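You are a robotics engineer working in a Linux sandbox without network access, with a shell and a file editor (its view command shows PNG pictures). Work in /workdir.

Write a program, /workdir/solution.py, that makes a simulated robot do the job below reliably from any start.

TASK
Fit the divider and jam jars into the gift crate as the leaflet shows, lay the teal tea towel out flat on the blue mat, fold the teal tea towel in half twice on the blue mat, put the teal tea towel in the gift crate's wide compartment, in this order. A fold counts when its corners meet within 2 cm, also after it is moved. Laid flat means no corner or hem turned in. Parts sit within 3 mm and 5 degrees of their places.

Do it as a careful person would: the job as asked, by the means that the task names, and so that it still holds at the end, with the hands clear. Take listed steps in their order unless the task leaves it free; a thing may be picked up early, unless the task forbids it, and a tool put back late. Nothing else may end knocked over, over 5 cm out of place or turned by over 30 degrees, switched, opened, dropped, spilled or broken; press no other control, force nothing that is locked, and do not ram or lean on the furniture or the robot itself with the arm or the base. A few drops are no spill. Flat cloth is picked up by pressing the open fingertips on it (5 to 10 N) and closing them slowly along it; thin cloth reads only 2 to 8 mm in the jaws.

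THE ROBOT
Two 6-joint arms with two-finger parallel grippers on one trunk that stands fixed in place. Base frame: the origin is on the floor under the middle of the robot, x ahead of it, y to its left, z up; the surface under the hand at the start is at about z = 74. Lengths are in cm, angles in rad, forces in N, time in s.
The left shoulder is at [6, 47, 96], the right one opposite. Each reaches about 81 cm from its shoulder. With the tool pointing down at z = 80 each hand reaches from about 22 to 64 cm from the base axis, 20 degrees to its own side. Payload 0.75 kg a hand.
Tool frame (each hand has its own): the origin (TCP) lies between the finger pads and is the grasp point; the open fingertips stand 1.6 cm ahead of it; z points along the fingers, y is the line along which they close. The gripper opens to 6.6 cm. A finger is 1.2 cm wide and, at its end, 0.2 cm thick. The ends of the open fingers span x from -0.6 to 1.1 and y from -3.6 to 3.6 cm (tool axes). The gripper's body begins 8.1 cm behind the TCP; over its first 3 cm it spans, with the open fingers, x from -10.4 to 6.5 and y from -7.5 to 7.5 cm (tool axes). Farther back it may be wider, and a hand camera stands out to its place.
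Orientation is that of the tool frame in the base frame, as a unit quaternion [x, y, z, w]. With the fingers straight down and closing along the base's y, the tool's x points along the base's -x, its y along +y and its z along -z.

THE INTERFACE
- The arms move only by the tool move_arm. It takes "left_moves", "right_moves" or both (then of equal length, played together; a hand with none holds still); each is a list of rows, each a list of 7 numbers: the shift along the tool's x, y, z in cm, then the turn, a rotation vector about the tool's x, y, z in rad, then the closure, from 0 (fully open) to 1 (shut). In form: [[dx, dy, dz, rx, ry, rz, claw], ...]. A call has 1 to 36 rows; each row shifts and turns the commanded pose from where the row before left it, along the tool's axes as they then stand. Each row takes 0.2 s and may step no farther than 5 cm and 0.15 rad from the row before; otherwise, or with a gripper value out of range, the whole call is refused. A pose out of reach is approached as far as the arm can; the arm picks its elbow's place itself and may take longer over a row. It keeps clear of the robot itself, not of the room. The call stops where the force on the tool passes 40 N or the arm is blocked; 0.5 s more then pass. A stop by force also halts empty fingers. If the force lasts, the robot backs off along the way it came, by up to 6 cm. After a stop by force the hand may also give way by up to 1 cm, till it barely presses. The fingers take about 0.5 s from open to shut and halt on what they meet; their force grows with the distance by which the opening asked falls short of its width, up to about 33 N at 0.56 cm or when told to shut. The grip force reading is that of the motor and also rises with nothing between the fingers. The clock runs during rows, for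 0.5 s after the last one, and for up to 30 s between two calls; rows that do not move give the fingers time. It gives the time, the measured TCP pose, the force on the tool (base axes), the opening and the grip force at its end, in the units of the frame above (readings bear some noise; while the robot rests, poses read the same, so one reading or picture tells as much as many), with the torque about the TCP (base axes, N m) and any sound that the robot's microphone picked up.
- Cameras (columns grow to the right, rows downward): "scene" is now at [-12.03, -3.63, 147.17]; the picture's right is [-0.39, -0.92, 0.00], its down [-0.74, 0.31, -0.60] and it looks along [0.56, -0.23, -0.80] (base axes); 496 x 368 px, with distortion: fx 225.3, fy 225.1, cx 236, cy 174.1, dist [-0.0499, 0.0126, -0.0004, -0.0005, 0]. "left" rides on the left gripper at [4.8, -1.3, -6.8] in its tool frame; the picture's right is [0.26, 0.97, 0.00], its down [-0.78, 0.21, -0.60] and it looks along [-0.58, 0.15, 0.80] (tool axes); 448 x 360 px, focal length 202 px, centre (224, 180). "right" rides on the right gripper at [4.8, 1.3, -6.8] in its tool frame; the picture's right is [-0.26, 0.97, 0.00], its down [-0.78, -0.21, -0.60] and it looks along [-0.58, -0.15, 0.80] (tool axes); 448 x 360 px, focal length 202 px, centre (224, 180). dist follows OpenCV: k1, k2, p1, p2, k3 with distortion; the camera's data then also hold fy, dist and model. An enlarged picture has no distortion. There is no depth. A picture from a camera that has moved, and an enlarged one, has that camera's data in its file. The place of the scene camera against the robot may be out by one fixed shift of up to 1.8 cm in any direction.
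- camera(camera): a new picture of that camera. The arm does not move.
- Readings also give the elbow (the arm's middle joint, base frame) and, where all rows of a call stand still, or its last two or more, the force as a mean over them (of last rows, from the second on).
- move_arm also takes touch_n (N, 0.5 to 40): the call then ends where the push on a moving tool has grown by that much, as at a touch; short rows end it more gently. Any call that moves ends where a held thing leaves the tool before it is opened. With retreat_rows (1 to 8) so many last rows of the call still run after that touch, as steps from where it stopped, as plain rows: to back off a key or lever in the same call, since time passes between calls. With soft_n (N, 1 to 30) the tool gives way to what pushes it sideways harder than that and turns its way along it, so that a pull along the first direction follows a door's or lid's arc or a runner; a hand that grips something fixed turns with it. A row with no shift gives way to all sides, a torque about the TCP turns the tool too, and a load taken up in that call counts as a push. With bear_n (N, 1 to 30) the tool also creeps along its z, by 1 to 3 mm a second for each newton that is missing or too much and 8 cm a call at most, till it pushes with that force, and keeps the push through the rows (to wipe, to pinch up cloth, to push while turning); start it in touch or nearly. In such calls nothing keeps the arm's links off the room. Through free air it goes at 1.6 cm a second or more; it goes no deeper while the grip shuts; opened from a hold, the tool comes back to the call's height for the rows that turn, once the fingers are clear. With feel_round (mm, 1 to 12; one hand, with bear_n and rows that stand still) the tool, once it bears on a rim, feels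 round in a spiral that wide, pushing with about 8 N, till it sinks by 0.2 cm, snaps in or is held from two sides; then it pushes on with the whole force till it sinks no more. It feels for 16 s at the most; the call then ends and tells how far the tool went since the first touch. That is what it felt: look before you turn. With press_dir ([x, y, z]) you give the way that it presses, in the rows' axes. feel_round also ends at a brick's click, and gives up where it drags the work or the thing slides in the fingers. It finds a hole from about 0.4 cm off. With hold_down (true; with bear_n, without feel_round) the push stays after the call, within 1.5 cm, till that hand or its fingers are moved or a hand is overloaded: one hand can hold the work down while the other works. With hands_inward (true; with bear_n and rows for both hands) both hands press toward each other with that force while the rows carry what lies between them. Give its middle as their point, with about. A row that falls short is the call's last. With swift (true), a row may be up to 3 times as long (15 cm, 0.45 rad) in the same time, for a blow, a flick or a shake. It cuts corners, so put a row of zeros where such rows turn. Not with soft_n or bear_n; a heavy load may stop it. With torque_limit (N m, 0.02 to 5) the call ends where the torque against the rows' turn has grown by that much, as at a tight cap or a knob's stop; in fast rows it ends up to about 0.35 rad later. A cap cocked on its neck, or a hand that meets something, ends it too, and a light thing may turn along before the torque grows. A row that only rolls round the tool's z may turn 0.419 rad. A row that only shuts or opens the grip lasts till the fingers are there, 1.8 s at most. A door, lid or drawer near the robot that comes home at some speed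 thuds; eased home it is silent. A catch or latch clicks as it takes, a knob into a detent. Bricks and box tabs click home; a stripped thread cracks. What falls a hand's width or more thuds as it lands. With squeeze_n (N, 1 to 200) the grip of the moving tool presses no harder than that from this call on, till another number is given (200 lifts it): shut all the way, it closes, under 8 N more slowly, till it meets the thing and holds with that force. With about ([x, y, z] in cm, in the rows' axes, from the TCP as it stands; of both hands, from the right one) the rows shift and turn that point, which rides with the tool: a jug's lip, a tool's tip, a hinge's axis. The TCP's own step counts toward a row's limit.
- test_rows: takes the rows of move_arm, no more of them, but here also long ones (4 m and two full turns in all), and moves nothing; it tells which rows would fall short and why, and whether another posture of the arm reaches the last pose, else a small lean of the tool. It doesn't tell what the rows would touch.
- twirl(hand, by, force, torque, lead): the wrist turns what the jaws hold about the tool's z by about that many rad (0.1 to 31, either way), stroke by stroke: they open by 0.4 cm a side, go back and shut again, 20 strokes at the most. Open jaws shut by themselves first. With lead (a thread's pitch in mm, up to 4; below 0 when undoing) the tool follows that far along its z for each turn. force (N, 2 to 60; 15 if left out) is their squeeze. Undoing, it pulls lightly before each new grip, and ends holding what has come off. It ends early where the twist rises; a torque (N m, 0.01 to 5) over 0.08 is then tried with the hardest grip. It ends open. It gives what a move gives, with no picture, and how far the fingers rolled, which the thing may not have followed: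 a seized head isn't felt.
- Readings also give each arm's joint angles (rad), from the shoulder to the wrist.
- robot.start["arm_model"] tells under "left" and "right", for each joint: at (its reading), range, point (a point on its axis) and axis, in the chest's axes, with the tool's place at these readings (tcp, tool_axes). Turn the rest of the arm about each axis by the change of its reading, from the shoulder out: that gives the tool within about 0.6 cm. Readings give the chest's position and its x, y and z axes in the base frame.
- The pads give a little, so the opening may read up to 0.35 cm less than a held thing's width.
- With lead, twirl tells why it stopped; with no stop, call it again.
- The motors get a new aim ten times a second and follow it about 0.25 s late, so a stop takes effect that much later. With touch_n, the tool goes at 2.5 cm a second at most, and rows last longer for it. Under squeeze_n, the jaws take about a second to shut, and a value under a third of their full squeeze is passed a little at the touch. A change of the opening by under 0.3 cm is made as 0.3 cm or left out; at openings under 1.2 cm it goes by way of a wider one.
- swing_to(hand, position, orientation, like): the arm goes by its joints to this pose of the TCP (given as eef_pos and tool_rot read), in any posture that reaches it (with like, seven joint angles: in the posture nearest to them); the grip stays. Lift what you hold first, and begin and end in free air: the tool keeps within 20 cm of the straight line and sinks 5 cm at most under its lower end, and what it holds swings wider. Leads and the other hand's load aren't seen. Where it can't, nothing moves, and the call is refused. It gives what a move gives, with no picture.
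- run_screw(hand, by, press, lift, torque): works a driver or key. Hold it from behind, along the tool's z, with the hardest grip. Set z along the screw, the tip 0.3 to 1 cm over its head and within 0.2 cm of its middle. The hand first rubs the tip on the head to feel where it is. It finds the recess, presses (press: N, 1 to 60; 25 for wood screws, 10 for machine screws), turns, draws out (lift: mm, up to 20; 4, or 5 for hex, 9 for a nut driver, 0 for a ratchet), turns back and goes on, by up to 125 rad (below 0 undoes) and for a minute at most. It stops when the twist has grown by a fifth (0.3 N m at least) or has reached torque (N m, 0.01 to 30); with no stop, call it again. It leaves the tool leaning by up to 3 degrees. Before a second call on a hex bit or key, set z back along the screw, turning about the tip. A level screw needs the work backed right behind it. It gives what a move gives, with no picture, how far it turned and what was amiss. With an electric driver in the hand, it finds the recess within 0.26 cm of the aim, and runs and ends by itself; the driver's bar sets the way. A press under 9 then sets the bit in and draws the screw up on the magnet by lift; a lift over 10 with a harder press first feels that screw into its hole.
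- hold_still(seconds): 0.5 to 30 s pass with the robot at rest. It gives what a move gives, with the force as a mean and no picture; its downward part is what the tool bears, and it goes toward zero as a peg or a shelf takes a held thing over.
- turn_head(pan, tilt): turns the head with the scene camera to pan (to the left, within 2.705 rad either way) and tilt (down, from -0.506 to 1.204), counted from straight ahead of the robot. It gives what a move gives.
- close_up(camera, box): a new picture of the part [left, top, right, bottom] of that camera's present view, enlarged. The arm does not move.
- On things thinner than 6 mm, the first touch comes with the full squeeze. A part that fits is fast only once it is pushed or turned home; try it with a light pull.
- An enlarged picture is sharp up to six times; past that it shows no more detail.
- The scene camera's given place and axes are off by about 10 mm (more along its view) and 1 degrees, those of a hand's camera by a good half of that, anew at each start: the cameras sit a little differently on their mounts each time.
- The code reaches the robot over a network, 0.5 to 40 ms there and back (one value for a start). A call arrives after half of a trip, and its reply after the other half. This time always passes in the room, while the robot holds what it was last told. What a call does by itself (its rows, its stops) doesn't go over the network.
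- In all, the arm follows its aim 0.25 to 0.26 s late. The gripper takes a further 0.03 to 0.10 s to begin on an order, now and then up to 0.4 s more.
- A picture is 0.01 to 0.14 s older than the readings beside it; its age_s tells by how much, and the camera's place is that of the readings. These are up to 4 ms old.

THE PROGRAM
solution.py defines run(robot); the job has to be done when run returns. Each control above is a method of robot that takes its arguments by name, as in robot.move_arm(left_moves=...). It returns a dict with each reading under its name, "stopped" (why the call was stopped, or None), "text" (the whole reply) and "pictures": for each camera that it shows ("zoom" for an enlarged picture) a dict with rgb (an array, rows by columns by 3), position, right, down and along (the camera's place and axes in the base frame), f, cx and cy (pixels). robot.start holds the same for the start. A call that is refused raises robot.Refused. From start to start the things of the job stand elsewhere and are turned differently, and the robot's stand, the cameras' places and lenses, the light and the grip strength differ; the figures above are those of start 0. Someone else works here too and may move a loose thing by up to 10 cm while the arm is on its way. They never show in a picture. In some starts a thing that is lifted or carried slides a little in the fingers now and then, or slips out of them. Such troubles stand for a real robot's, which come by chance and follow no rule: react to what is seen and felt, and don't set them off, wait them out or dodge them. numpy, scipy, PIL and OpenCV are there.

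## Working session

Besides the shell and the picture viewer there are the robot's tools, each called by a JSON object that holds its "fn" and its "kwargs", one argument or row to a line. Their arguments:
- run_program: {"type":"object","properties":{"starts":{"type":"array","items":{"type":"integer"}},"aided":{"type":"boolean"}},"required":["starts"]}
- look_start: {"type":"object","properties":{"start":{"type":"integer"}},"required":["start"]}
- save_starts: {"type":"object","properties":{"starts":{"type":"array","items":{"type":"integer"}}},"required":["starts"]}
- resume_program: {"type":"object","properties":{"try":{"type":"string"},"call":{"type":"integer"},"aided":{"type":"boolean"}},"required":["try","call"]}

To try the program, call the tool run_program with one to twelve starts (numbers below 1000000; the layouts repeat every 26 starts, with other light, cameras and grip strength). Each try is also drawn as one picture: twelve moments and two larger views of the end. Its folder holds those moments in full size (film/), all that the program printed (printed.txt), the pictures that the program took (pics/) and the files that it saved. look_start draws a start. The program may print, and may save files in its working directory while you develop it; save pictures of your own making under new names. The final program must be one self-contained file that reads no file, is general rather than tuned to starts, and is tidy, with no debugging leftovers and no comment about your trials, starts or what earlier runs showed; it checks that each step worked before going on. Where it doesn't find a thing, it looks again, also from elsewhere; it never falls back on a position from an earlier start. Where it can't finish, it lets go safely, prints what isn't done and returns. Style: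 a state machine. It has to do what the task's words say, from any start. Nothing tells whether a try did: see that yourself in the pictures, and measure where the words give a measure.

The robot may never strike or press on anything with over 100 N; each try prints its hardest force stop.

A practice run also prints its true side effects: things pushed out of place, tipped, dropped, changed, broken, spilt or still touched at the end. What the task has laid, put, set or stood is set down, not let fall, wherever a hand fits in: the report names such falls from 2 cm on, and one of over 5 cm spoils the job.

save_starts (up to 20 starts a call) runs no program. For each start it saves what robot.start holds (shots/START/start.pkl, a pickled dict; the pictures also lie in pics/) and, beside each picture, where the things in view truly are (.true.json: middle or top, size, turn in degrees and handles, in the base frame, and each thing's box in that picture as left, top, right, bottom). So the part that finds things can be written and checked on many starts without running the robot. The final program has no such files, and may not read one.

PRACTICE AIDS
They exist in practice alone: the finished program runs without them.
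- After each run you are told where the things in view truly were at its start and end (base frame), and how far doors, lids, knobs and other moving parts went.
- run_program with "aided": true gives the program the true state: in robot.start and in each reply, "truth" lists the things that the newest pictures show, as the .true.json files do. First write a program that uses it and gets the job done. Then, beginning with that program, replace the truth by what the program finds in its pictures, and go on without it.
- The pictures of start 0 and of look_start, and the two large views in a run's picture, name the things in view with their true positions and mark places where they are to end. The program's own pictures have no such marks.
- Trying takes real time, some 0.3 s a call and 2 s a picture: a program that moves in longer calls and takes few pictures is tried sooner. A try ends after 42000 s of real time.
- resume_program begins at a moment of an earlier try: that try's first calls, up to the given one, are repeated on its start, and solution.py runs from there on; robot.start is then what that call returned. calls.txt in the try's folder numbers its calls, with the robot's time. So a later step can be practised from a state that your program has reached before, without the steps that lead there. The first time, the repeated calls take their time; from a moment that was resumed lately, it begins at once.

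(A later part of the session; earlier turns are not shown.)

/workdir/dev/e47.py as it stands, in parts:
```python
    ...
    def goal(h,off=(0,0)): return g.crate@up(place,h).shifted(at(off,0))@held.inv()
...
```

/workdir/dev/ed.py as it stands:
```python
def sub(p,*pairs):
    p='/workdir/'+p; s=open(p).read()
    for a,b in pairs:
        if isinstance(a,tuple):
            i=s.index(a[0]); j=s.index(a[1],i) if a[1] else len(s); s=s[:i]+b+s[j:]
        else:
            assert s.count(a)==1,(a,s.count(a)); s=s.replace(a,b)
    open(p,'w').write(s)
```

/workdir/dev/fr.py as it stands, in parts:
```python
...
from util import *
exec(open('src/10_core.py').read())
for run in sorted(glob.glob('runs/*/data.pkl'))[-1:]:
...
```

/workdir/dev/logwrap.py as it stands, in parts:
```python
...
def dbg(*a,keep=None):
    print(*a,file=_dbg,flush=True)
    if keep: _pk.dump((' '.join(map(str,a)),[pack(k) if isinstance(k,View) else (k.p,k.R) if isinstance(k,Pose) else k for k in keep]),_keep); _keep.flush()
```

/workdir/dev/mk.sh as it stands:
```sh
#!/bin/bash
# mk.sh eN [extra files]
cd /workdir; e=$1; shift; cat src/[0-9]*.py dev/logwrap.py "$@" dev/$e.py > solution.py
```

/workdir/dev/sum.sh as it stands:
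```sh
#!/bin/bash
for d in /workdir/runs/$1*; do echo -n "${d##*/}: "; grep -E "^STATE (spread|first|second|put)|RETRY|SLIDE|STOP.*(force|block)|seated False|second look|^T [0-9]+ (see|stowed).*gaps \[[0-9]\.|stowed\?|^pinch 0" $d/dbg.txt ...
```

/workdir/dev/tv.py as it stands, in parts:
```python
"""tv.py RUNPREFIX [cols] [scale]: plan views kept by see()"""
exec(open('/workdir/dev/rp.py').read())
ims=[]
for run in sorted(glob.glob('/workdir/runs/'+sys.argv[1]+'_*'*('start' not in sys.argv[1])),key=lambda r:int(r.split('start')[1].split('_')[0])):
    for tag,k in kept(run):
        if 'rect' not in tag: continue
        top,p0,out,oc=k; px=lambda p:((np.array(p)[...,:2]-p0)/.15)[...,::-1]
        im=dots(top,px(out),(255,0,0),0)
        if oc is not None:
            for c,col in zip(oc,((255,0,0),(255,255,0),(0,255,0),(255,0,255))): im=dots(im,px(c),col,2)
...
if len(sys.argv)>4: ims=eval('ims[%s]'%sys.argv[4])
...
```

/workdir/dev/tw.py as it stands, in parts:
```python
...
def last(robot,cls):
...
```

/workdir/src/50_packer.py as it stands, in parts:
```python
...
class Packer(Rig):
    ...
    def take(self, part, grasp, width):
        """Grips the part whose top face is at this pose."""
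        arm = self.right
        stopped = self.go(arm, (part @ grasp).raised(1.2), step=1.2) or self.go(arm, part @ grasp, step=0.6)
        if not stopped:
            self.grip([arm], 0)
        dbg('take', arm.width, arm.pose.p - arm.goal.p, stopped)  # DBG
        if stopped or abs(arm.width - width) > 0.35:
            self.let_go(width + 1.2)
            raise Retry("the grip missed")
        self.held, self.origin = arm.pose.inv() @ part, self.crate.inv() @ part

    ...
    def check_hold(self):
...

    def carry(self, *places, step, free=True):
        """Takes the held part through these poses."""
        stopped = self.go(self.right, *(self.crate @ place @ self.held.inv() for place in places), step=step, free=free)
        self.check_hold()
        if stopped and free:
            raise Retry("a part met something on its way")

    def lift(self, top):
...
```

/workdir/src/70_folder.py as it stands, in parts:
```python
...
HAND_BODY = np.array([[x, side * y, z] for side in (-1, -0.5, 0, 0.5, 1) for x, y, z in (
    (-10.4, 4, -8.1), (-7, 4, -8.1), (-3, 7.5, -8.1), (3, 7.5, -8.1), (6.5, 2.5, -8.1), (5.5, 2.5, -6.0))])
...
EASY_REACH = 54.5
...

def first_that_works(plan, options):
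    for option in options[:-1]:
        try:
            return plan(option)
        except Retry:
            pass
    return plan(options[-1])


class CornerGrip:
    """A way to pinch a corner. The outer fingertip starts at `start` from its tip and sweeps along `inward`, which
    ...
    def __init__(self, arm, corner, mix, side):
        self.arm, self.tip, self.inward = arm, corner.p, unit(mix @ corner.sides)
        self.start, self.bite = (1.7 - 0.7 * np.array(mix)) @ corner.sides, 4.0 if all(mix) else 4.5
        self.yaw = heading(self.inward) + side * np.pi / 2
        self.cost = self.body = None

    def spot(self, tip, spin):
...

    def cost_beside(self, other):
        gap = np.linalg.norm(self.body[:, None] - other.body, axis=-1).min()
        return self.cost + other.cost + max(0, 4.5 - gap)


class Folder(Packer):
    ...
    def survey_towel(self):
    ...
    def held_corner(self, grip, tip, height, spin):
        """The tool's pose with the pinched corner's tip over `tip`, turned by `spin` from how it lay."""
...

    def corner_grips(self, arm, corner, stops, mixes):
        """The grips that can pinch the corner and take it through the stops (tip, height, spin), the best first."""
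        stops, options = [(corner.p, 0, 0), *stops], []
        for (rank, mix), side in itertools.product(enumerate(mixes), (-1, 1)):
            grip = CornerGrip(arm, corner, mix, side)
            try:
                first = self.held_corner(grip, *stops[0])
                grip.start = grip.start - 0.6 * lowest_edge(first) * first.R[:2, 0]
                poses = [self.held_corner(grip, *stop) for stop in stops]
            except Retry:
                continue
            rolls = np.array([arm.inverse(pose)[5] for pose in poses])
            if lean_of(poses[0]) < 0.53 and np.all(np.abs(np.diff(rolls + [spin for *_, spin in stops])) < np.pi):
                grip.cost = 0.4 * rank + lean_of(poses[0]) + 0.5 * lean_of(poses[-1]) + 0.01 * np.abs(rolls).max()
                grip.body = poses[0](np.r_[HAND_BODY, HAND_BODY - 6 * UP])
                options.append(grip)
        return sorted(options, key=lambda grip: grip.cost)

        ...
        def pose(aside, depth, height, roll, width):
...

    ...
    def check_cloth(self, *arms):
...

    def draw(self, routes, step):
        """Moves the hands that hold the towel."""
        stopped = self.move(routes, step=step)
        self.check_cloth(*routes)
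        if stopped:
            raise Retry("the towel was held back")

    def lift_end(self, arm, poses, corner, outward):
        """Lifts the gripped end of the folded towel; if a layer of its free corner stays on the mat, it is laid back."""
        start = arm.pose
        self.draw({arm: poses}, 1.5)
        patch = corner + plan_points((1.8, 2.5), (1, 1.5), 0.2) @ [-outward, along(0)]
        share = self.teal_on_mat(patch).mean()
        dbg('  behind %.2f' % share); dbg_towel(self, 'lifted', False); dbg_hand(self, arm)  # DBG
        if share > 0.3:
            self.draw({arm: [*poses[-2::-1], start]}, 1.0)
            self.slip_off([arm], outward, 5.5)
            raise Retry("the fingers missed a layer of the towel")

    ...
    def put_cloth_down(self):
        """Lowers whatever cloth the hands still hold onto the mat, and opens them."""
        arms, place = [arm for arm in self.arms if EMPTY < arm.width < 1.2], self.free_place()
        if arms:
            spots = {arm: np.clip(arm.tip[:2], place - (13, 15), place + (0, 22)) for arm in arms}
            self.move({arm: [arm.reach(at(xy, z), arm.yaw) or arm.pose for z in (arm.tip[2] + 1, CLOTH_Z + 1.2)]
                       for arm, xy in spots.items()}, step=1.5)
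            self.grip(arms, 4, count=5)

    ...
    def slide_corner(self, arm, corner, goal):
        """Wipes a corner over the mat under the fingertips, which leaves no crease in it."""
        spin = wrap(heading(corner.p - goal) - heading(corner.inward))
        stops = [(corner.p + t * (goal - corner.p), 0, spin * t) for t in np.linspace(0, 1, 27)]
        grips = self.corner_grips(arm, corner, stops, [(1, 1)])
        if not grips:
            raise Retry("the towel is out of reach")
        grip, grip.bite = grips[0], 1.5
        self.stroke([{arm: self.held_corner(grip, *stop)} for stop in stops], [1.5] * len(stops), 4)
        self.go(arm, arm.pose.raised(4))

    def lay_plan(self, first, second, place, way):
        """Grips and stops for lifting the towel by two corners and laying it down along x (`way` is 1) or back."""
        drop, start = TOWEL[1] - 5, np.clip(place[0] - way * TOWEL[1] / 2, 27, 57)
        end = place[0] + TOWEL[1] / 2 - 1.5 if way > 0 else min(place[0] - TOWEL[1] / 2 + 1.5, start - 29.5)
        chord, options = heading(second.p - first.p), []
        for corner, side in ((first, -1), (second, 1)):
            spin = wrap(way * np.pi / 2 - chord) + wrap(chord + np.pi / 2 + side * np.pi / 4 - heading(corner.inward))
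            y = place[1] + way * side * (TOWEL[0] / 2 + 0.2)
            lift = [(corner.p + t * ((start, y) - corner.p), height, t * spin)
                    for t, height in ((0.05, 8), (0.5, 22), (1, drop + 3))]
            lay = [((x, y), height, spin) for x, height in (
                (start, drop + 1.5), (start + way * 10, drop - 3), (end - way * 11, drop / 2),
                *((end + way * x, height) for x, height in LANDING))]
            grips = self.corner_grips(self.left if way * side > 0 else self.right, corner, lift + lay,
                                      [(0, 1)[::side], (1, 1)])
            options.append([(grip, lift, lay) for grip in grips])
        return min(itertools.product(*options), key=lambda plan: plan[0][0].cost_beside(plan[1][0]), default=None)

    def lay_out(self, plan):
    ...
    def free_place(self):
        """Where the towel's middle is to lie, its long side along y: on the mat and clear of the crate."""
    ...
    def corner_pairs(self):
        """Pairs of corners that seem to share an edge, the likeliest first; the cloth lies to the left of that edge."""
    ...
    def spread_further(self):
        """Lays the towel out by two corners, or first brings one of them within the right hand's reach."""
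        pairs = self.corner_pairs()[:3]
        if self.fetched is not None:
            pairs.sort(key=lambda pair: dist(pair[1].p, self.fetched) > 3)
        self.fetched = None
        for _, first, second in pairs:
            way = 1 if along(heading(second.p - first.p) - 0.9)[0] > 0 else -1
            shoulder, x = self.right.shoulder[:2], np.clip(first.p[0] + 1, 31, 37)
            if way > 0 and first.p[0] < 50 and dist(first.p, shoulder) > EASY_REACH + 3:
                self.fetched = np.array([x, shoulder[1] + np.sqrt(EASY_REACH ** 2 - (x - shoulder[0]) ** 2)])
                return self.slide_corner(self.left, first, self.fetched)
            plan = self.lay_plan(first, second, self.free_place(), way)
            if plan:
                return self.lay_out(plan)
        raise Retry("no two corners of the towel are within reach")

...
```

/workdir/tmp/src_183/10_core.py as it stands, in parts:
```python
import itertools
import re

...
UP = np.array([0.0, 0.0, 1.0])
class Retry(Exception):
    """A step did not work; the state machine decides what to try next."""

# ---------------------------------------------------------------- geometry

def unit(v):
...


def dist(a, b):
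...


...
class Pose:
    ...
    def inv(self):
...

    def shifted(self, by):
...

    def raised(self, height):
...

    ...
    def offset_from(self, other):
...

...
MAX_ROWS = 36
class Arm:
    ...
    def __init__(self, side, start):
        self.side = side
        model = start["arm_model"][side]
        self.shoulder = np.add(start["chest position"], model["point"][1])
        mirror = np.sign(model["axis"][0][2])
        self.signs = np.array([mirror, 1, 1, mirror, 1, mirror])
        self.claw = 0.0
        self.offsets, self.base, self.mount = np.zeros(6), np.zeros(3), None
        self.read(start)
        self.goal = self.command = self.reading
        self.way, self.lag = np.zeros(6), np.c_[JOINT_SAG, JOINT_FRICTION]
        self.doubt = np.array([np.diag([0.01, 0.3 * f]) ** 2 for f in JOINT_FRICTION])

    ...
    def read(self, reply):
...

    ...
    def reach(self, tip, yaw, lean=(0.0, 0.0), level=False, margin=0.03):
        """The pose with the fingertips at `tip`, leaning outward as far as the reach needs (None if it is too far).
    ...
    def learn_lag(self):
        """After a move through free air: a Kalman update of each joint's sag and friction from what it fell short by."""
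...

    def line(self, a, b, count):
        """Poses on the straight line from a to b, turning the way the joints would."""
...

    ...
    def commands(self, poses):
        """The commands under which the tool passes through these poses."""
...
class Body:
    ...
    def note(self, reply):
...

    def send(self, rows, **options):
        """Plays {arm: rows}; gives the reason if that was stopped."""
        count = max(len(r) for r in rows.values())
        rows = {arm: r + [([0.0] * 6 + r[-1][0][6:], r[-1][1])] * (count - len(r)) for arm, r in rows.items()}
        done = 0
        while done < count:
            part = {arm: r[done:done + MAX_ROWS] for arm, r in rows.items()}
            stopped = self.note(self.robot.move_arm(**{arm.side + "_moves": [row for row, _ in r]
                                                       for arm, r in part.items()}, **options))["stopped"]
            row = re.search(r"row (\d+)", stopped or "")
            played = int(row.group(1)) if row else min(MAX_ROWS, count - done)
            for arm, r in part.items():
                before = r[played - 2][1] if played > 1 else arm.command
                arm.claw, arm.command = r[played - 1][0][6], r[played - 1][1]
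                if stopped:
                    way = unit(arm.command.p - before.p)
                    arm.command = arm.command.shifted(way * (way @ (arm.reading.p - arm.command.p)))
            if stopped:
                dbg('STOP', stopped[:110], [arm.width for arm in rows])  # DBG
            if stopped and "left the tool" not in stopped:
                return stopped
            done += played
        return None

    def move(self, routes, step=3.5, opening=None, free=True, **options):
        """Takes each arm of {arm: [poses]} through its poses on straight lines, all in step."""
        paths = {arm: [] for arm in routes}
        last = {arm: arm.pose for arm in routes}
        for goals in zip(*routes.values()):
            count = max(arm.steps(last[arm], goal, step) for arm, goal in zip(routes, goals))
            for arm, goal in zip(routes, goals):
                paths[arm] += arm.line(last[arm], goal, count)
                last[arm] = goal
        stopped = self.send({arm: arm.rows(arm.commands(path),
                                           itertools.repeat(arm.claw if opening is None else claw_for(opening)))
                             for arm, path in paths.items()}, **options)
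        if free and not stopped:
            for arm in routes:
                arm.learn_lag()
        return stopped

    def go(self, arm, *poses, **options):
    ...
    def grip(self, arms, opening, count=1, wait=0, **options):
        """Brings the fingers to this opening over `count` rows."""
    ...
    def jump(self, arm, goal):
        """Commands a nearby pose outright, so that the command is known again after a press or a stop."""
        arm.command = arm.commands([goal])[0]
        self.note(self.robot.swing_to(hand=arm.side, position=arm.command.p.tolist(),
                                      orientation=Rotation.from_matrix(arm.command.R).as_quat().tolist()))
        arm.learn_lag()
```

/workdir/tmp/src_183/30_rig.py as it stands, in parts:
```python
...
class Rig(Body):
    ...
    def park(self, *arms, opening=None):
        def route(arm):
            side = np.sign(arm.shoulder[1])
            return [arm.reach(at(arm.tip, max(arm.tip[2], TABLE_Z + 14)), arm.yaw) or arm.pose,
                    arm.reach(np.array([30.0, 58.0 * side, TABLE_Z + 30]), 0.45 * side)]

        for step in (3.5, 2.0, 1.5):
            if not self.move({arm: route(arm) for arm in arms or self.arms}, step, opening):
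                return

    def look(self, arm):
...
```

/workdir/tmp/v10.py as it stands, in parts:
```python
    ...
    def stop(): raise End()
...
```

```bash
cd /workdir; cat dev/u2.py; cat dev/logwrap.py; cat dev/tw.py
```

```text
def run(robot):
    A=open('/workdir/tmp/run').readline().split()[2:]
    g,_=last(robot,Job); g.note(robot.start); arm=g.left; arm.claw=1.0; g.right.command=g.right.reading; g.right.claw=1.0; g.jump(arm,arm.pose)
    way=np.array([0,-1.]); end=np.array([arm.tip[0],float(A[0])]); dbg('T end',end,arm.tip)
    g.draw({arm:[g.tool(arm,end,1.5,0,0.05*way)]},1.0); dbg_towel(g,'down'); dbg_hand(g,arm)
    g.press_off(arm,end,way)
    g.survey_towel()


import pickle as _pk, time as _tm
np.set_printoptions(precision=2, suppress=True, linewidth=170)
class _Log:
    def __init__(s, robot):
        s.r = robot; s.start = robot.start; s.Refused = robot.Refused; s.f = open('log.pkl', 'wb'); s.n = 0
        s.truth = robot.start.get('truth')
        _pk.dump(('start', {}, s.strip(robot.start), 0), s.f)
    def strip(s, r):
        r = dict(r); r['pictures'] = {c: {k: v for k, v in p.items() if k != 'rgb'} for c, p in r.get('pictures', {}).items()}; return r
    def __getattr__(s, name):
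        def f(**k):
            t = _tm.time(); s.n += 1; r = getattr(s.r, name)(**k); s.truth = r.get('truth')
            _pk.dump((name, k, s.strip(r), _tm.time() - t), s.f); s.f.flush(); return r
        return f
    def thing(s, name):
        return min((t for t in s.truth or [] if name in t['name']), key=lambda t: len(t['name']), default=None)

def pack(v): return dict(rgb=v.rgb.astype(np.uint8),f=v.f,cx=v.centre[0],cy=v.centre[1],position=v.pose.p,right=v.pose.R[:,0],down=v.pose.R[:,1],along=v.pose.R[:,2],clear=v.clear>0)
_dbg=open('dbg.txt','w'); _keep=open('keep.pkl','wb')
def dbg(*a,keep=None):
    print(*a,file=_dbg,flush=True)
    if keep: _pk.dump((' '.join(map(str,a)),[pack(k) if isinstance(k,View) else (k.p,k.R) if isinstance(k,Pose) else k for k in keep]),_keep); _keep.flush()
def truth_towel(g):
    t=g.robot.thing('towel'); return t and np.array(t['own_corners'])
def dbg_towel(g,tag,pic=True):
    if not g.robot.start.get('truth'): return
    if pic: g.survey(*(((45,0),(25,35)) if g.right.tip[1]>-30 or g.right.width>1 else (g.crate.p[:2],(20,20))),(TABLE_Z,TABLE_Z+25*(tag in('hang',))))
    t=g.robot.thing('towel')
    if t: dbg('T',g.robot.n,tag,'w',g.left.width,g.right.width,'top',t['top_z'],'open',t['lies_open'],*(['box',t['corners']] if t['lies_open']<.33 else []),t['own_corners'],'gaps',gaps(t['own_corners']))
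def gaps(c):
    return [g for g in (round(dist(c[i],c[j]),1) for i,j in((0,1),(2,3),(0,3),(1,2),(0,2),(1,3))) if g<15]
def dbg_cloth(g):
    C=g.cloth; P,size=C.rectangle()
    dbg('  rect',P.p[:2],round(P.yaw,2),size,'flaw %.2f'%C.flaw(P,size),keep=(C.top.astype(np.uint8),C.points[0,0],C.outline,truth_towel(g)))
def see2(g,tag):
    g.survey_towel(); dbg_towel(g,tag,False); snap(g,'see%d'%g.robot.n); dbg_cloth(g)
def boot(robot,cls):
    r=_Log(robot); g=cls(r); g.park(opening=6.6); g.aim_head(-0.05)
    for a in g.arms: g.calibrate(a); g.park(a)
    g.recentre(); g.survey_crate(); return g
def see(g,tag):
    C=g.survey_towel(); dbg_towel(g,tag,False); snap(g,'see%d'%g.robot.n); oc=truth_towel(g)
    P,size=C.rectangle(); Q,_=C.rectangle(TOWEL)
    dbg('  rect',P.p[:2],round(P.yaw,2),size,'flaw %.2f %.2f'%(C.flaw(P,size),C.flaw(Q,TOWEL)),keep=(C.top.astype(np.uint8),C.points[0,0],C.outline,oc)); dbg('  view',keep=(_last[0],g.mat,C.points[[0,-1],[0,-1]],oc))
    name=lambda c:'' if oc is None else '%d/%.1f'%(np.argmin(np.linalg.norm(oc[:,:2]-c.p,axis=1)),np.linalg.norm(oc[:,:2]-c.p,axis=1).min())
    pairs=g.corner_pairs()
    dbg('  pairs',[('%.2f'%s,name(a),name(b)) for s,a,b in pairs[:3]])
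    return pairs
def dbg_hand(g,arm,tag=''):
    if not g.robot.start.get('truth'): return
    v=g.survey(arm.tip[:2],(8,8),(TABLE_Z,arm.tip[2]+2)).rgb.astype(np.uint8)
    h=g.robot.close_up(camera=arm.side,box=[104,50,344,242])['pictures']['zoom']['rgb']
    dbg('  hand',tag,keep=(cv2.resize(v,(330,245)),cv2.resize(h,(305,245))))
def _plain(o):
    if isinstance(o,np.ndarray) or o is None or isinstance(o,(str,int,float,bool,np.generic)): return o
    if isinstance(o,(list,tuple)): return type(o)(map(_plain,o))
    if isinstance(o,dict): return {k:_plain(v) for k,v in o.items() if k!='pictures'}
    return ('@obj',type(o).__name__,{k:('@arm',v.side) if k=='arm' else _plain(v) for k,v in o.__dict__.items() if k not in('robot','arms')})
def _live(o,g=None):
    if isinstance(o,tuple) and o and isinstance(o[0],str) and o[0]=='@arm': return getattr(g,o[1])
    if isinstance(o,tuple) and o and isinstance(o[0],str) and o[0]=='@obj':
        c=globals()[o[1]]; x=c.__new__(c); x.__dict__.update({k:_live(v,g) for k,v in o[2].items()}); return x
    if isinstance(o,(list,tuple)): return type(o)(_live(v,g) for v in o)
    if isinstance(o,dict): return {k:_live(v,g) for k,v in o.items()}
    return o
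def snap(g,tag,*extra):
    c,g.cloth=g.cloth,None; _pk.dump((_plain(g),_plain(extra)),open(f'snap_{tag}.pkl','wb')); g.cloth=c; dbg('SNAP',tag,'call',g.robot.n)
def restore(robot,run,tag,cls):
    s,extra=_pk.load(open(f'/workdir/runs/{run}/snap_{tag}.pkl','rb')); g=_live(s); g.__class__=cls; g.robot=_Log(robot); g.arms=(g.left,g.right)
    g.robot.start=dict(g.robot.start,truth=g.robot.start.get('truth') or [1]); return (g,*_live(extra,g))
def variant():
    p='/workdir/tmp/variant'; n=int(open(p).read()); open(p,'w').write(str(n+1)); dbg('VARIANT',n); return n

_last=[None]; _sv=Rig.survey
def _survey(s,*a,**k):
    v=_sv(s,*a,**k); _last[0]=v; return v
Rig.survey=_survey

def dbg_crate(g):
    v=g.survey(g.crate.p[:2],(18,18),(TABLE_Z,TABLE_Z+7)); dbg_towel(g,'stowed',False)
    R=g.right; c=g.crate([WIDE_X,0,0]); g.go(R,R.reach(at(c[:2]-[8,0],TABLE_Z+22),0,(-.3,0)),opening=6.6); h=g.look(R)
    dbg('  hand','crate',keep=(cv2.resize(v.rgb.astype(np.uint8),(330,245)),cv2.resize(h.rgb.astype(np.uint8),(305,245)))); dbg('  crateviews',keep=(v,h,g.crate))
    t=g.robot.thing('towel')
    if t: dbg('T local',g.crate.inv()(np.array(t['own_corners']+t['corners'])).round(1).tolist())
def last(robot,cls):
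    q=open('/workdir/tmp/run').read().split('\n'); run,tag=q[0].split()[:2]
    if len(q)>1 and q[1].strip(): open('/workdir/tmp/run','w').write('\n'.join(q[1:]))
    dbg('FROM',run,tag); return restore(robot,run,tag,cls)
def dbg_state(g,state):
    dbg('STATE',state,g.robot.n); snap(g,'%d'%g.robot.n,state)
_st=Folder.survey_towel
def _survey_towel(g,*a,**k):
    C=_st(g,*a,**k); dbg_towel(g,'see',False); dbg_cloth(g); dbg('  edges',*[np.round(e,1) for e in C.edges()]); dbg('  view',keep=(_last[0],g.mat,C.points[[0,-1],[0,-1]],truth_towel(g))); return C
Folder.survey_towel=_survey_towel
```

```bash
cd /workdir; cp -r src tmp/src_189; python3 - <<'E'
exec(open('/workdir/dev/ed.py').read())
sub('src/10_core.py',
("import itertools\n","import copy\nimport itertools\n"),
("        self.claw = 0.0\n","        self.claw, self.adrift = 0.0, False\n"),
('''            stopped = self.note(self.robot.move_arm(**{arm.side + "_moves": [row for row, _ in r]
                                                       for arm, r in part.items()}, **options))["stopped"]
''','''            reply = self.note(self.robot.move_arm(**{arm.side + "_moves": [row for row, _ in r]
                                                     for arm, r in part.items()}, **options))
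            stopped, short = reply["stopped"], [arm for arm in rows if f"{arm.side} hand out of reach" in reply["text"]]
'''),
('''                    arm.command = arm.command.shifted(way * (way @ (arm.reading.p - arm.command.p)))
            if stopped:
                dbg('STOP', stopped[:110], [arm.width for arm in rows])  # DBG
            if stopped and "left the tool" not in stopped:
                return stopped
''','''                    arm.command = arm.command.shifted(way * (way @ (arm.reading.p - arm.command.p)))
            if stopped: dbg('STOP', stopped[:110], [arm.width for arm in rows])  # DBG
            if short: dbg('STOP short (block)', re.findall('can: (.*)', reply['text']))  # DBG
            if short or stopped and "left the tool" not in stopped:
                for arm in rows:
                    arm.command, arm.adrift = arm.command if stopped else arm.commands([arm.pose])[0], True
                return stopped or "a pose was out of reach"
'''),
('''        """Takes each arm of {arm: [poses]} through its poses on straight lines, all in step."""
''','''        """Takes each arm of {arm: [poses]} through its poses on straight lines, all in step. A `free` move is to
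        meet nothing; any other gives the reason if it was stopped."""
'''),
('''        if free and not stopped:
            for arm in routes:
                arm.learn_lag()
        return stopped
''','''        if free and stopped:
            raise Retry("a hand was held up on its way")
        for arm in routes:
            if free and not arm.adrift:
                arm.learn_lag()
        return stopped

    def would_meet(self, stops):
        """Whether an arm would meet the robot itself on the way through these stops ({arm: pose}); nothing moves."""
        moves = {}
        for arm in self.arms:
            poses = itertools.accumulate(stops, lambda last, stop: stop.get(arm, last), initial=arm.pose)
            path = [pose for a, b in itertools.pairwise(poses) for pose in arm.line(a, b, MAX_ROWS // len(stops))]
            moves[arm.side + "_moves"] = [[*np.roll(b.offset_from(a), 3).tolist(), 0.0] for a, b in
                                          itertools.pairwise([arm.command, *copy.copy(arm).commands(path)])]
        text = self.robot.test_rows(**moves)["text"]
        dbg('  test', text[:300])  # DBG
        return "would meet" in text
'''),
('''        arm.command = arm.commands([goal])[0]
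        self.note(self.robot.swing_to(hand=arm.side, position=arm.command.p.tolist(),
                                      orientation=Rotation.from_matrix(arm.command.R).as_quat().tolist()))
''','''        command = arm.commands([goal])[0]
        self.note(self.robot.swing_to(hand=arm.side, position=command.p.tolist(),
                                      orientation=Rotation.from_matrix(command.R).as_quat().tolist()))
        arm.command, arm.adrift = command, False
'''))
E
cat > dev/u3.py <<'E'
def run(robot):
    g,_=last(robot,Job); g.note(robot.start)
    for a in g.arms: a.adrift=False
    g.survey_towel(); _,first,second=g.corner_pairs()[0]; dbg(first.p,second.p)
    plan=g.lay_plan(first,second,g.free_place(),1)
    (a,la,_),(b,lb,_)=plan
    A,B=g.held_corner(a,a.tip,0,0),g.held_corner(b,b.tip,0,0)
    for s in (-3,0,2,4,6,8,10):
        A2=g.held_corner(a,a.tip+(0,-s),1.5,0)
        dbg(s,np.linalg.norm(A2(np.r_[HAND_BODY, HAND_BODY - 6 * UP])[:, None] - b.body, axis=-1).min())
        g.would_meet([{a.arm:A.raised(9)},{a.arm:A2},{b.arm:B.raised(9)},{b.arm:B}]+[{a.arm:g.held_corner(a,*p),b.arm:g.held_corner(b,*q)} for p,q in zip(la,lb)])
E
echo "189_start15 211" > tmp/run; bash dev/mk.sh u3 dev/tw.py; python3 -V
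```

```text
Python 3.13.15
```

{"fn": "resume_program", "kwargs": {
  "try": "189_start15",
  "call": 211,
  "aided": true
}}

```text
start 15: the program ran to its end; ended at 299 s after 10 calls; force stops 0; side effects: none; picture: runs/190_start15/film.png
truly, at the start (base frame, cm): crate divider middle [51.0, -53.6, 77.0], turned 111.0 degrees; strawberry jam jar middle [42.5, -44.3, 78.0], turned 111.0 degrees; quince jam jar middle [40.9, -51.9, 78.0], turned 111.0 degrees; gooseberry jam jar middle [50.9, -41.0, 78.0], turned 111.0 degrees; rhubarb jam jar middle [57.3, -45.5, 78.0], turned 111.0 degrees; blackberry jam jar middle [49.1, -48.7, 78.0], turned 111.0 degrees; teal tea towel middle [47.2, 18.5, 75.5], its own corners [[54.6, 1.9, 74.1], [67.5, 13.2, 74.1], [27.9, 21.2, 74.1], [34.3, 10.1, 74.1]], 37% lying open; blue mat top [45.0, -7.0, 74.0], turned -90.0 degrees; gift crate's wide compartment top [48.8, -48.0, 74.6], turned 111.0 degrees; gift crate middle [50.1, -51.3, 76.1], turned 111.0 degrees
truly, at the end (base frame, cm): crate divider middle [53.3, -58.6, 77.0], turned 112.0 degrees; strawberry jam jar middle [64.4, -58.0, 78.0], turned 112.0 degrees; quince jam jar middle [59.4, -59.9, 78.0], turned 112.0 degrees; gooseberry jam jar middle [54.5, -61.8, 78.0], turned 112.0 degrees; rhubarb jam jar middle [49.5, -63.9, 78.0], turned 112.0 degrees; blackberry jam jar middle [44.5, -65.7, 78.0], turned 118.0 degrees; teal tea towel middle [47.4, 15.9, 75.1], its own corners [[54.7, 1.8, 74.1], [67.4, 13.2, 74.1], [27.7, 21.4, 74.1], [35.5, -0.6, 74.1]], 48% lying open; blue mat top [45.0, -7.0, 74.0], turned -90.0 degrees; gift crate's wide compartment top [49.0, -48.2, 74.6], turned 112.0 degrees; gift crate middle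 [50.4, -51.5, 76.1], turned 112.0 degrees
```

```bash
cd /workdir; cat runs/190*/dbg.txt | cut -c1-330
```

```text
FROM 189_start15 211
T 3 see w 1.51 5.29 top 78.6 open 0.48 [[54.7, 1.8, 74.1], [67.4, 13.2, 74.1], [27.7, 21.4, 74.1], [35.5, -0.6, 74.1]] gaps []
  rect [46.5  15.49] 0.27 [38.25 22.02] flaw 8.32
  edges [23.4 10. ] [38.1 34.3] 8.3
  view
[35.36 -0.62] [54.36  1.95]
-3 3.877080162172406
  test right hand would fall short: row 21 (row 21: the arm would meet the other arm; short by 2.8 cm and 0.07 rad; another posture of the arm reaches the last pose)
0 2.8163312725734713
  test every row is in reach
2 1.7106800243008171
  test every row is in reach
4 1.3671421002299982
  test every row is in reach
6 1.995137688545191
  test every row is in reach
8 2.3343313111599815
  test every row is in reach
10 3.0475751304593444
  test every row is in reach
```

```bash
cd /workdir; cat > dev/u3.py <<'E'
def run(robot):
    g,_=last(robot,Job); g.note(robot.start)
    for a in g.arms: a.adrift=False
    g.survey_towel(); _,first,second=g.corner_pairs()[0]; dbg(first.p,second.p)
    plan=g.lay_plan(first,second,g.free_place(),1)
    (a,la,_),(b,lb,_)=plan
    A,B=g.held_corner(a,a.tip,0,0),g.held_corner(b,b.tip,0,0)
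    dbg(A.p,Rotation.from_matrix(A.R).as_quat(),B.p,Rotation.from_matrix(B.R).as_quat())
    for s in (-6,-3,0,2,4,6,8,10):
        A2=g.held_corner(a,a.tip+(0,-s),1.5,0)
        dbg(s,np.linalg.norm(A2(np.r_[HAND_BODY, HAND_BODY - 6 * UP])[:, None] - b.body, axis=-1).min())
        g.would_meet([{a.arm:A.raised(9)},{a.arm:A2},{b.arm:B.raised(9)},{b.arm:B}])
    for s in (1,2,3,4,6):
        dbg('x',s); g.would_meet([{a.arm:A.raised(9)},{a.arm:A.shifted([s,0,1.5])},{b.arm:B.raised(9)},{b.arm:B}])
    g.go(a.arm,A.raised(9),A.raised(1.5)); dbg('there')
    for s in (0,1,2,3,4,6):
        dbg('x',s);g.would_meet([{b.arm:B.shifted([s,0,9])},{b.arm:B.shifted([s,0,0])}])
E
echo "189_start15 211" > tmp/run; bash dev/mk.sh u3 dev/tw.py
```

```text
(no output)
```

{"fn": "resume_program", "kwargs": {
  "try": "189_start15",
  "call": 211,
  "aided": true
}}

```text
start 15: the program crashed; ended at 298 s after 3 calls; force stops 0; side effects: none; picture: runs/191_start15/film.png
truly, at the start (base frame, cm): crate divider middle [51.0, -53.6, 77.0], turned 111.0 degrees; strawberry jam jar middle [42.5, -44.3, 78.0], turned 111.0 degrees; quince jam jar middle [40.9, -51.9, 78.0], turned 111.0 degrees; gooseberry jam jar middle [50.9, -41.0, 78.0], turned 111.0 degrees; rhubarb jam jar middle [57.3, -45.5, 78.0], turned 111.0 degrees; blackberry jam jar middle [49.1, -48.7, 78.0], turned 111.0 degrees; teal tea towel middle [47.2, 18.5, 75.5], its own corners [[54.6, 1.9, 74.1], [67.5, 13.2, 74.1], [27.9, 21.2, 74.1], [34.3, 10.1, 74.1]], 37% lying open; blue mat top [45.0, -7.0, 74.0], turned -90.0 degrees; gift crate's wide compartment top [48.8, -48.0, 74.6], turned 111.0 degrees; gift crate middle [50.1, -51.3, 76.1], turned 111.0 degrees
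truly, at the end (base frame, cm): crate divider middle [53.3, -58.6, 77.0], turned 112.0 degrees; strawberry jam jar middle [64.4, -58.0, 78.0], turned 112.0 degrees; quince jam jar middle [59.4, -59.9, 78.0], turned 112.0 degrees; gooseberry jam jar middle [54.5, -61.8, 78.0], turned 112.0 degrees; rhubarb jam jar middle [49.5, -63.9, 78.0], turned 112.0 degrees; blackberry jam jar middle [44.5, -65.7, 78.0], turned 118.0 degrees; teal tea towel middle [47.4, 15.9, 75.1], its own corners [[54.7, 1.8, 74.1], [67.4, 13.2, 74.1], [27.7, 21.4, 74.1], [35.5, -0.6, 74.1]], 48% lying open; blue mat top [45.0, -7.0, 74.0], turned -90.0 degrees; gift crate's wide compartment top [49.0, -48.2, 74.6], turned 112.0 degrees; gift crate middle [50.4, -51.5, 76.1], turned 112.0 degrees
Traceback (most recent call last):
  File "solution.py", line 2021, in run
    A2=g.held_corner(a,a.tip+(0,-s),1.5,0)
  File "solution.py", line 1430, in held_corner
    return self.tool(grip.arm, grip.spot(tip, spin), height, grip.yaw + spin, level=height < 3)
           ~~~~~~~~~^^^^^^^^^^^^^^^^^^^^^^^^^^^^^^^^^^^^^^^^^^^^^^^^^^^^^^^^^^^^^^^^^^^^^^^^^^^
  File "solution.py", line 1415, in tool
    raise Retry("the towel is out of reach")
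<run_path>.Retry: the towel is out of reach
```

```bash
cd /workdir; cat runs/191*/dbg.txt | cut -c1-330
```

```text
FROM 189_start15 211
T 3 see w 1.51 5.29 top 78.6 open 0.48 [[54.7, 1.8, 74.1], [67.4, 13.2, 74.1], [27.7, 21.4, 74.1], [35.5, -0.6, 74.1]] gaps []
  rect [46.51 15.52] 0.26 [38.24 22.07] flaw 8.35
  edges [23.3 10. ] [38.1 34.1] 8.3
  view
[35.33 -0.62] [54.58  1.91]
[34.99  4.66 75.89] [-0.04  0.98  0.01  0.18] [55.4   7.16 75.71] [ 0.97 -0.1   0.21  0.02]
```

```bash
cd /workdir; sed -i 's/for s in (-6,-3,0,2,4,6,8,10):/B=B.shifted(at(-2*b.inward,0))\n    for s in (0,2,4,6,8,10,12,15):/' dev/u3.py; bash dev/mk.sh u3 dev/tw.py
```

```text
(no output)
```

{"fn": "resume_program", "kwargs": {
  "try": "189_start15",
  "call": 211,
  "aided": true
}}

```text
start 15: the program ran to its end; ended at 304 s after 23 calls; force stops 0; side effects: jc towel is still touched; picture: runs/192_start15/film.png
truly, at the start (base frame, cm): crate divider middle [51.0, -53.6, 77.0], turned 111.0 degrees; strawberry jam jar middle [42.5, -44.3, 78.0], turned 111.0 degrees; quince jam jar middle [40.9, -51.9, 78.0], turned 111.0 degrees; gooseberry jam jar middle [50.9, -41.0, 78.0], turned 111.0 degrees; rhubarb jam jar middle [57.3, -45.5, 78.0], turned 111.0 degrees; blackberry jam jar middle [49.1, -48.7, 78.0], turned 111.0 degrees; teal tea towel middle [47.2, 18.5, 75.5], its own corners [[54.6, 1.9, 74.1], [67.5, 13.2, 74.1], [27.9, 21.2, 74.1], [34.3, 10.1, 74.1]], 37% lying open; blue mat top [45.0, -7.0, 74.0], turned -90.0 degrees; gift crate's wide compartment top [48.8, -48.0, 74.6], turned 111.0 degrees; gift crate middle [50.1, -51.3, 76.1], turned 111.0 degrees
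truly, at the end (base frame, cm): crate divider middle [53.3, -58.6, 77.0], turned 112.0 degrees; strawberry jam jar middle [64.4, -58.0, 78.0], turned 112.0 degrees; quince jam jar middle [59.4, -59.9, 78.0], turned 112.0 degrees; gooseberry jam jar middle [54.5, -61.8, 78.0], turned 112.0 degrees; rhubarb jam jar middle [49.5, -63.9, 78.0], turned 112.0 degrees; blackberry jam jar middle [44.5, -65.7, 78.0], turned 118.0 degrees; teal tea towel middle [47.4, 15.9, 75.1], its own corners [[54.7, 1.8, 74.1], [67.4, 13.2, 74.1], [27.7, 21.4, 74.1], [35.4, -0.6, 74.1]], 48% lying open; blue mat top [45.0, -7.0, 74.0], turned -90.0 degrees
```

```bash
cd /workdir; cat runs/192*/dbg.txt | cut -c1-200 | tail -n +7
```

```text
[34.99  4.66 75.89] [-0.04  0.98  0.01  0.18] [55.45  7.14 75.71] [ 0.97 -0.11  0.21  0.02]
0 3.0994450765071138
  test every row is in reach
2 1.9918465007837705
  test every row is in reach
4 1.2431676459709127
  test every row is in reach
6 1.9524655610798975
  test every row is in reach
8 2.1683305849411556
  test every row is in reach
10 3.0227195200470827
  test every row is in reach
12 4.644567694431428
  test every row is in reach
15 7.431337209754359
  test every row is in reach
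x 1
  test left hand would fall short: row 36 (row 36: the arm would meet the other arm; short by 0.5 cm and 0.017 rad; another posture of the arm reaches the last pose)
x 2
  test left hand would fall short: row 35, 36 (row 35: the arm would meet the other arm; short by 0.4 cm and 0.0 rad; another posture of the arm reaches the last pose)
x 3
  test left hand would fall short: row 34, 35, 36 (row 34: the arm would meet the other arm; short by 1.1 cm and 0.0 rad; another posture of the arm reaches the last pose)
x 4
  test left hand would fall short: row 32, 33, 34, 35, 36 (row 32: the arm would meet the other arm; short by 0.4 cm and 0.0 rad; another posture of the arm reaches the last pose)
x 6
  test left hand would fall short: row 26, 27, 28, 29, 30, 31, 32, 33, 34, 35, 36 (row 26: the arm would meet the other arm; short by 2.2 cm and 0.14 rad; another posture of the arm reaches the last p
there
x 0
  test every row is in reach
x 1
  test every row is in reach
x 2
  test every row is in reach
x 3
  test every row is in reach
x 4
  test left hand would fall short: row 28, 29, 30, 31, 32, 33, 34, 35, 36 (row 28: joint 2 at its end (1 is at the shoulder); short by 0.6 cm and 0.0 rad; no clear posture reaches the last pose from h
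x 6
  test left hand would fall short: row 27, 28, 29, 30, 31, 32, 33, 34, 35, 36 (row 27: joint 2 at its end (1 is at the shoulder); short by 0.6 cm and 0.0 rad; no clear posture reaches the last pose fr
```

```bash
cd /workdir; python3 - <<'E'
exec(open('/workdir/dev/ed.py').read())
sub('src/70_folder.py',
("        self.cost = self.body = None\n","        self.cost = None\n"),
('''
    def cost_beside(self, other):
        gap = np.linalg.norm(self.body[:, None] - other.body, axis=-1).min()
        return self.cost + other.cost + max(0, 4.5 - gap)
''',''),
("                grip.body = poses[0](np.r_[HAND_BODY, HAND_BODY - 6 * UP])\n",""),
('''        stopped = self.move(routes, step=step)
        self.check_cloth(*routes)
        if stopped:
            raise Retry("the towel was held back")
''','''        self.move(routes, step=step)
        self.check_cloth(*routes)
'''),
("        if share > 0.3:\n","        if share > 0.48:\n"),
('''                       for arm, xy in spots.items()}, step=1.5)
''','''                       for arm, xy in spots.items()}, step=1.5, free=False)
'''),
('''    def lay_plan(self, first, second, place, way):
        """Grips and stops for lifting the towel by two corners and laying it down along x (`way` is 1) or back."""
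''','''    def lay_plans(self, first, second, place, way):
        """Grips and stops for lifting the towel by two corners and laying it down along x (`way` is 1) or back."""
'''),
('''        return min(itertools.product(*options), key=lambda plan: plan[0][0].cost_beside(plan[1][0]), default=None)
''','''        return sorted(itertools.product(*options), key=lambda plan: sum(grip.cost for grip, _, _ in plan))

    def has_room(self, plan):
        """Whether the hands stay well apart while they pinch their corners, one after the other, and lift them."""
        (first, a), (second, b) = ((grip.arm, self.held_corner(grip, grip.tip, 0, 0)) for grip, _, _ in plan)
        lift = [{grip.arm: self.held_corner(grip, *stops[k]) for grip, stops, _ in plan} for k in (0, 1)]
        return not self.would_meet([{first: a.raised(9)}, {first: a.shifted(3 * unit(b.p - a.p)).raised(1.5)},
                                    {second: b.raised(9)}, {second: b}, *lift])
'''),
('''        """Lays the towel out by two corners, or first brings one of them within the right hand's reach."""
''','''        """Lays the towel out by two corners, or first brings one of them within reach or away from the other."""
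'''),
('''            plan = self.lay_plan(first, second, self.free_place(), way)
            if plan:
                return self.lay_out(plan)
''','''            plans = self.lay_plans(first, second, self.free_place(), way)
            for plan in filter(self.has_room, plans):
                return self.lay_out(plan)
            if plans and dist(first.p, second.p) < 28:
                return self.slide_corner(plans[0][0][0].arm, first, np.array([max(30, first.p[0] - 4), first.p[1] - 10 * way]))
'''),
('''                self.fetched = np.array([x, shoulder[1] + np.sqrt(EASY_REACH ** 2 - (x - shoulder[0]) ** 2)])
                return self.slide_corner(self.left, first, self.fetched)
''','''                return self.slide_corner(self.left, first, np.array([x, shoulder[1] + np.sqrt(EASY_REACH ** 2 - (x - shoulder[0]) ** 2)]))
'''),
('''        grip, grip.bite = grips[0], 1.5
''','''        grip, grip.bite, self.fetched = grips[0], 1.5, goal
'''))
sub('src/30_rig.py',
('''        for step in (3.5, 2.0, 1.5):
            if not self.move({arm: route(arm) for arm in arms or self.arms}, step, opening):
                return
''','''        first_that_works(lambda step: self.move({arm: route(arm) for arm in arms or self.arms}, step, opening), (3.5, 2.0, 1.5))
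        for arm in arms or self.arms:
            if arm.adrift:
                self.jump(arm, arm.goal)
'''))
s=open('src/70_folder.py').read()
f='''def first_that_works(plan, options):
    for option in options[:-1]:
        try:
            return plan(option)
        except Retry:
            pass
    return plan(options[-1])


'''
assert f in s; open('src/70_folder.py','w').write(s.replace(f,''))
sub('src/10_core.py',('''# ---------------------------------------------------------------- geometry
''',f+'''# ---------------------------------------------------------------- geometry
'''))
sub('src/50_packer.py',
('''        stopped = self.go(arm, (part @ grasp).raised(1.2), step=1.2) or self.go(arm, part @ grasp, step=0.6)
        if not stopped:
            self.grip([arm], 0)
        dbg('take', arm.width, arm.pose.p - arm.goal.p, stopped)  # DBG
        if stopped or abs(arm.width - width) > 0.35:
''','''        self.go(arm, (part @ grasp).raised(1.2), step=1.2)
        self.go(arm, part @ grasp, step=0.6)
        self.grip([arm], 0)
        dbg('take', arm.width, arm.pose.p - arm.goal.p)  # DBG
        if abs(arm.width - width) > 0.35:
'''),
('''        stopped = self.go(self.right, *(self.crate @ place @ self.held.inv() for place in places), step=step, free=free)
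        self.check_hold()
        if stopped and free:
            raise Retry("a part met something on its way")
''','''        self.go(self.right, *(self.crate @ place @ self.held.inv() for place in places), step=step, free=free)
        self.check_hold()
'''))
sub('dev/tw.py',("g.robot.start=dict(","[a.__dict__.setdefault('adrift',False) for a in g.arms]; g.robot.start=dict("))
E
grep -h "^STOP" runs/18[3-9]_*/dbg.txt | cut -c1-100 | sed -E 's/row [0-9]+//' | sort | uniq -c
echo "189_start15 211" > tmp/run; bash dev/mk.sh res dev/tw.py
```

```text
      1 STOP stopped in  (left hand): the held thing left the tool; the commanded pose is now the meas
      1 STOP stopped in  (right hand): the force on the tool passed its limit at 50 N (the readings ar
      1 STOP stopped in  (right hand): the force on the tool passed its limit at 64 N (the readings are
      3 STOP stopped in  (right hand): the held thing left the tool; the commanded pose is now the mea
      3 STOP stopped in  (right hand): the held thing left the tool; the commanded pose is now the meas
```

{"fn": "resume_program", "kwargs": {
  "try": "189_start15",
  "call": 211,
  "aided": true
}}

```text
start 15: the program ran to its end; ended at 587 s after 177 calls; force stops 0; side effects: none; picture: runs/193_start15/film.png
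truly, at the start (base frame, cm): crate divider middle [51.0, -53.6, 77.0], turned 111.0 degrees; strawberry jam jar middle [42.5, -44.3, 78.0], turned 111.0 degrees; quince jam jar middle [40.9, -51.9, 78.0], turned 111.0 degrees; gooseberry jam jar middle [50.9, -41.0, 78.0], turned 111.0 degrees; rhubarb jam jar middle [57.3, -45.5, 78.0], turned 111.0 degrees; blackberry jam jar middle [49.1, -48.7, 78.0], turned 111.0 degrees; teal tea towel middle [47.2, 18.5, 75.5], its own corners [[54.6, 1.9, 74.1], [67.5, 13.2, 74.1], [27.9, 21.2, 74.1], [34.3, 10.1, 74.1]], 37% lying open; blue mat top [45.0, -7.0, 74.0], turned -90.0 degrees; gift crate's wide compartment top [48.8, -48.0, 74.6], turned 111.0 degrees; gift crate middle [50.1, -51.3, 76.1], turned 111.0 degrees
truly, at the end (base frame, cm): crate divider middle [53.3, -58.6, 77.0], turned 112.0 degrees; strawberry jam jar middle [64.4, -58.0, 78.0], turned 112.0 degrees; quince jam jar middle [59.4, -59.9, 78.0], turned 112.0 degrees; gooseberry jam jar middle [54.5, -61.8, 78.0], turned 112.0 degrees; rhubarb jam jar middle [49.5, -63.9, 78.0], turned 112.0 degrees; blackberry jam jar middle [44.5, -65.7, 78.0], turned 118.0 degrees; teal tea towel middle [43.1, -4.8, 74.2], its own corners [[59.8, 17.9, 74.1], [26.3, 17.1, 74.1], [26.0, -26.5, 74.1], [59.4, -27.8, 74.2]], 96% lying open; blue mat top [45.0, -7.0, 74.0], turned -90.0 degrees; gift crate's wide compartment top [49.0, -48.2, 74.6], turned 112.0 degrees; gift crate middle [50.4, -51.5, 76.1], turned 112.0 degrees
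spread: a hand was held up on its way
spread: a hand was held up on its way
Not done: lay the towel out flat, fold the towel, fold the towel again, put the towel in the crate
```

```bash
cd /workdir; bash dev/sum.sh 193; grep -E "test|^pinch|STOP" runs/193*/dbg.txt | cut -c1-150; python3 dev/tv.py 193_start15 6 0.6
```

```text
193_start15: spread 3;STOP short (block) ['row 1 (row 1: the arm would meet the other arm; s;RETRY spread a hand was held up on its way;STOP short (block) ['row 1 (row 1: the arm would meet the other arm; s;STOP short (block) ['row 2 (row 2: the arm would meet the other arm; s;spread 23;STOP short (block) ['row 1 (row 1: the arm would meet the other arm; s;RETRY spread a hand was held up on its way;STOP short (block) ['row 1 (row 1: the arm would meet the other arm; s;STOP short (block) ['row 1 (row 1: the arm would meet the other arm; s;spread 43;spread 77;spread 110;spread 143; jarF=0
  test every row is in reach
pinch right 0.23 [ 0.55 -0.18  0.09] lean 0.14
STOP short (block) ['row 1 (row 1: the arm would meet the other arm; short by 0.5 cm and 0.0 rad)']
STOP short (block) ['row 1 (row 1: the arm would meet the other arm; short by 0.8 cm and 0.017 rad)']
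STOP short (block) ['row 2 (row 2: the arm would meet the other arm; short by 1.2 cm and 0.017 rad)']
  test every row is in reach
pinch right 0.21 [ 0.44 -0.05  0.1 ] lean 0.20
STOP short (block) ['row 1 (row 1: the arm would meet the other arm; short by 0.8 cm and 0.0 rad)']
STOP short (block) ['row 1 (row 1: the arm would meet the other arm; short by 0.9 cm and 0.052 rad)']
STOP short (block) ['row 1 (row 1: the arm would meet the other arm; short by 2.1 cm and 0.017 rad)']
  test every row is in reach
pinch right 0.19 [1.   0.21 0.15] lean 0.26
pinch left 0.21 [ 0.35 -1.28 -0.03] lean 0.40
  test every row is in reach
pinch left 0.23 [-0.42  0.03  0.16] lean 0.01
pinch right 0.21 [-0.44  0.09  0.09] lean 0.01
  test every row is in reach
pinch right 0.44 [ 0.61 -0.04  0.06] lean 0.01
pinch left 0.61 [ 1.   -0.04  0.11] lean 0.22
  test every row is in reach
pinch left 0.32 [-0.33 -0.04  0.15] lean 0.01
pinch right 0.23 [-0.52 -0.03  0.09] lean 0.01
```

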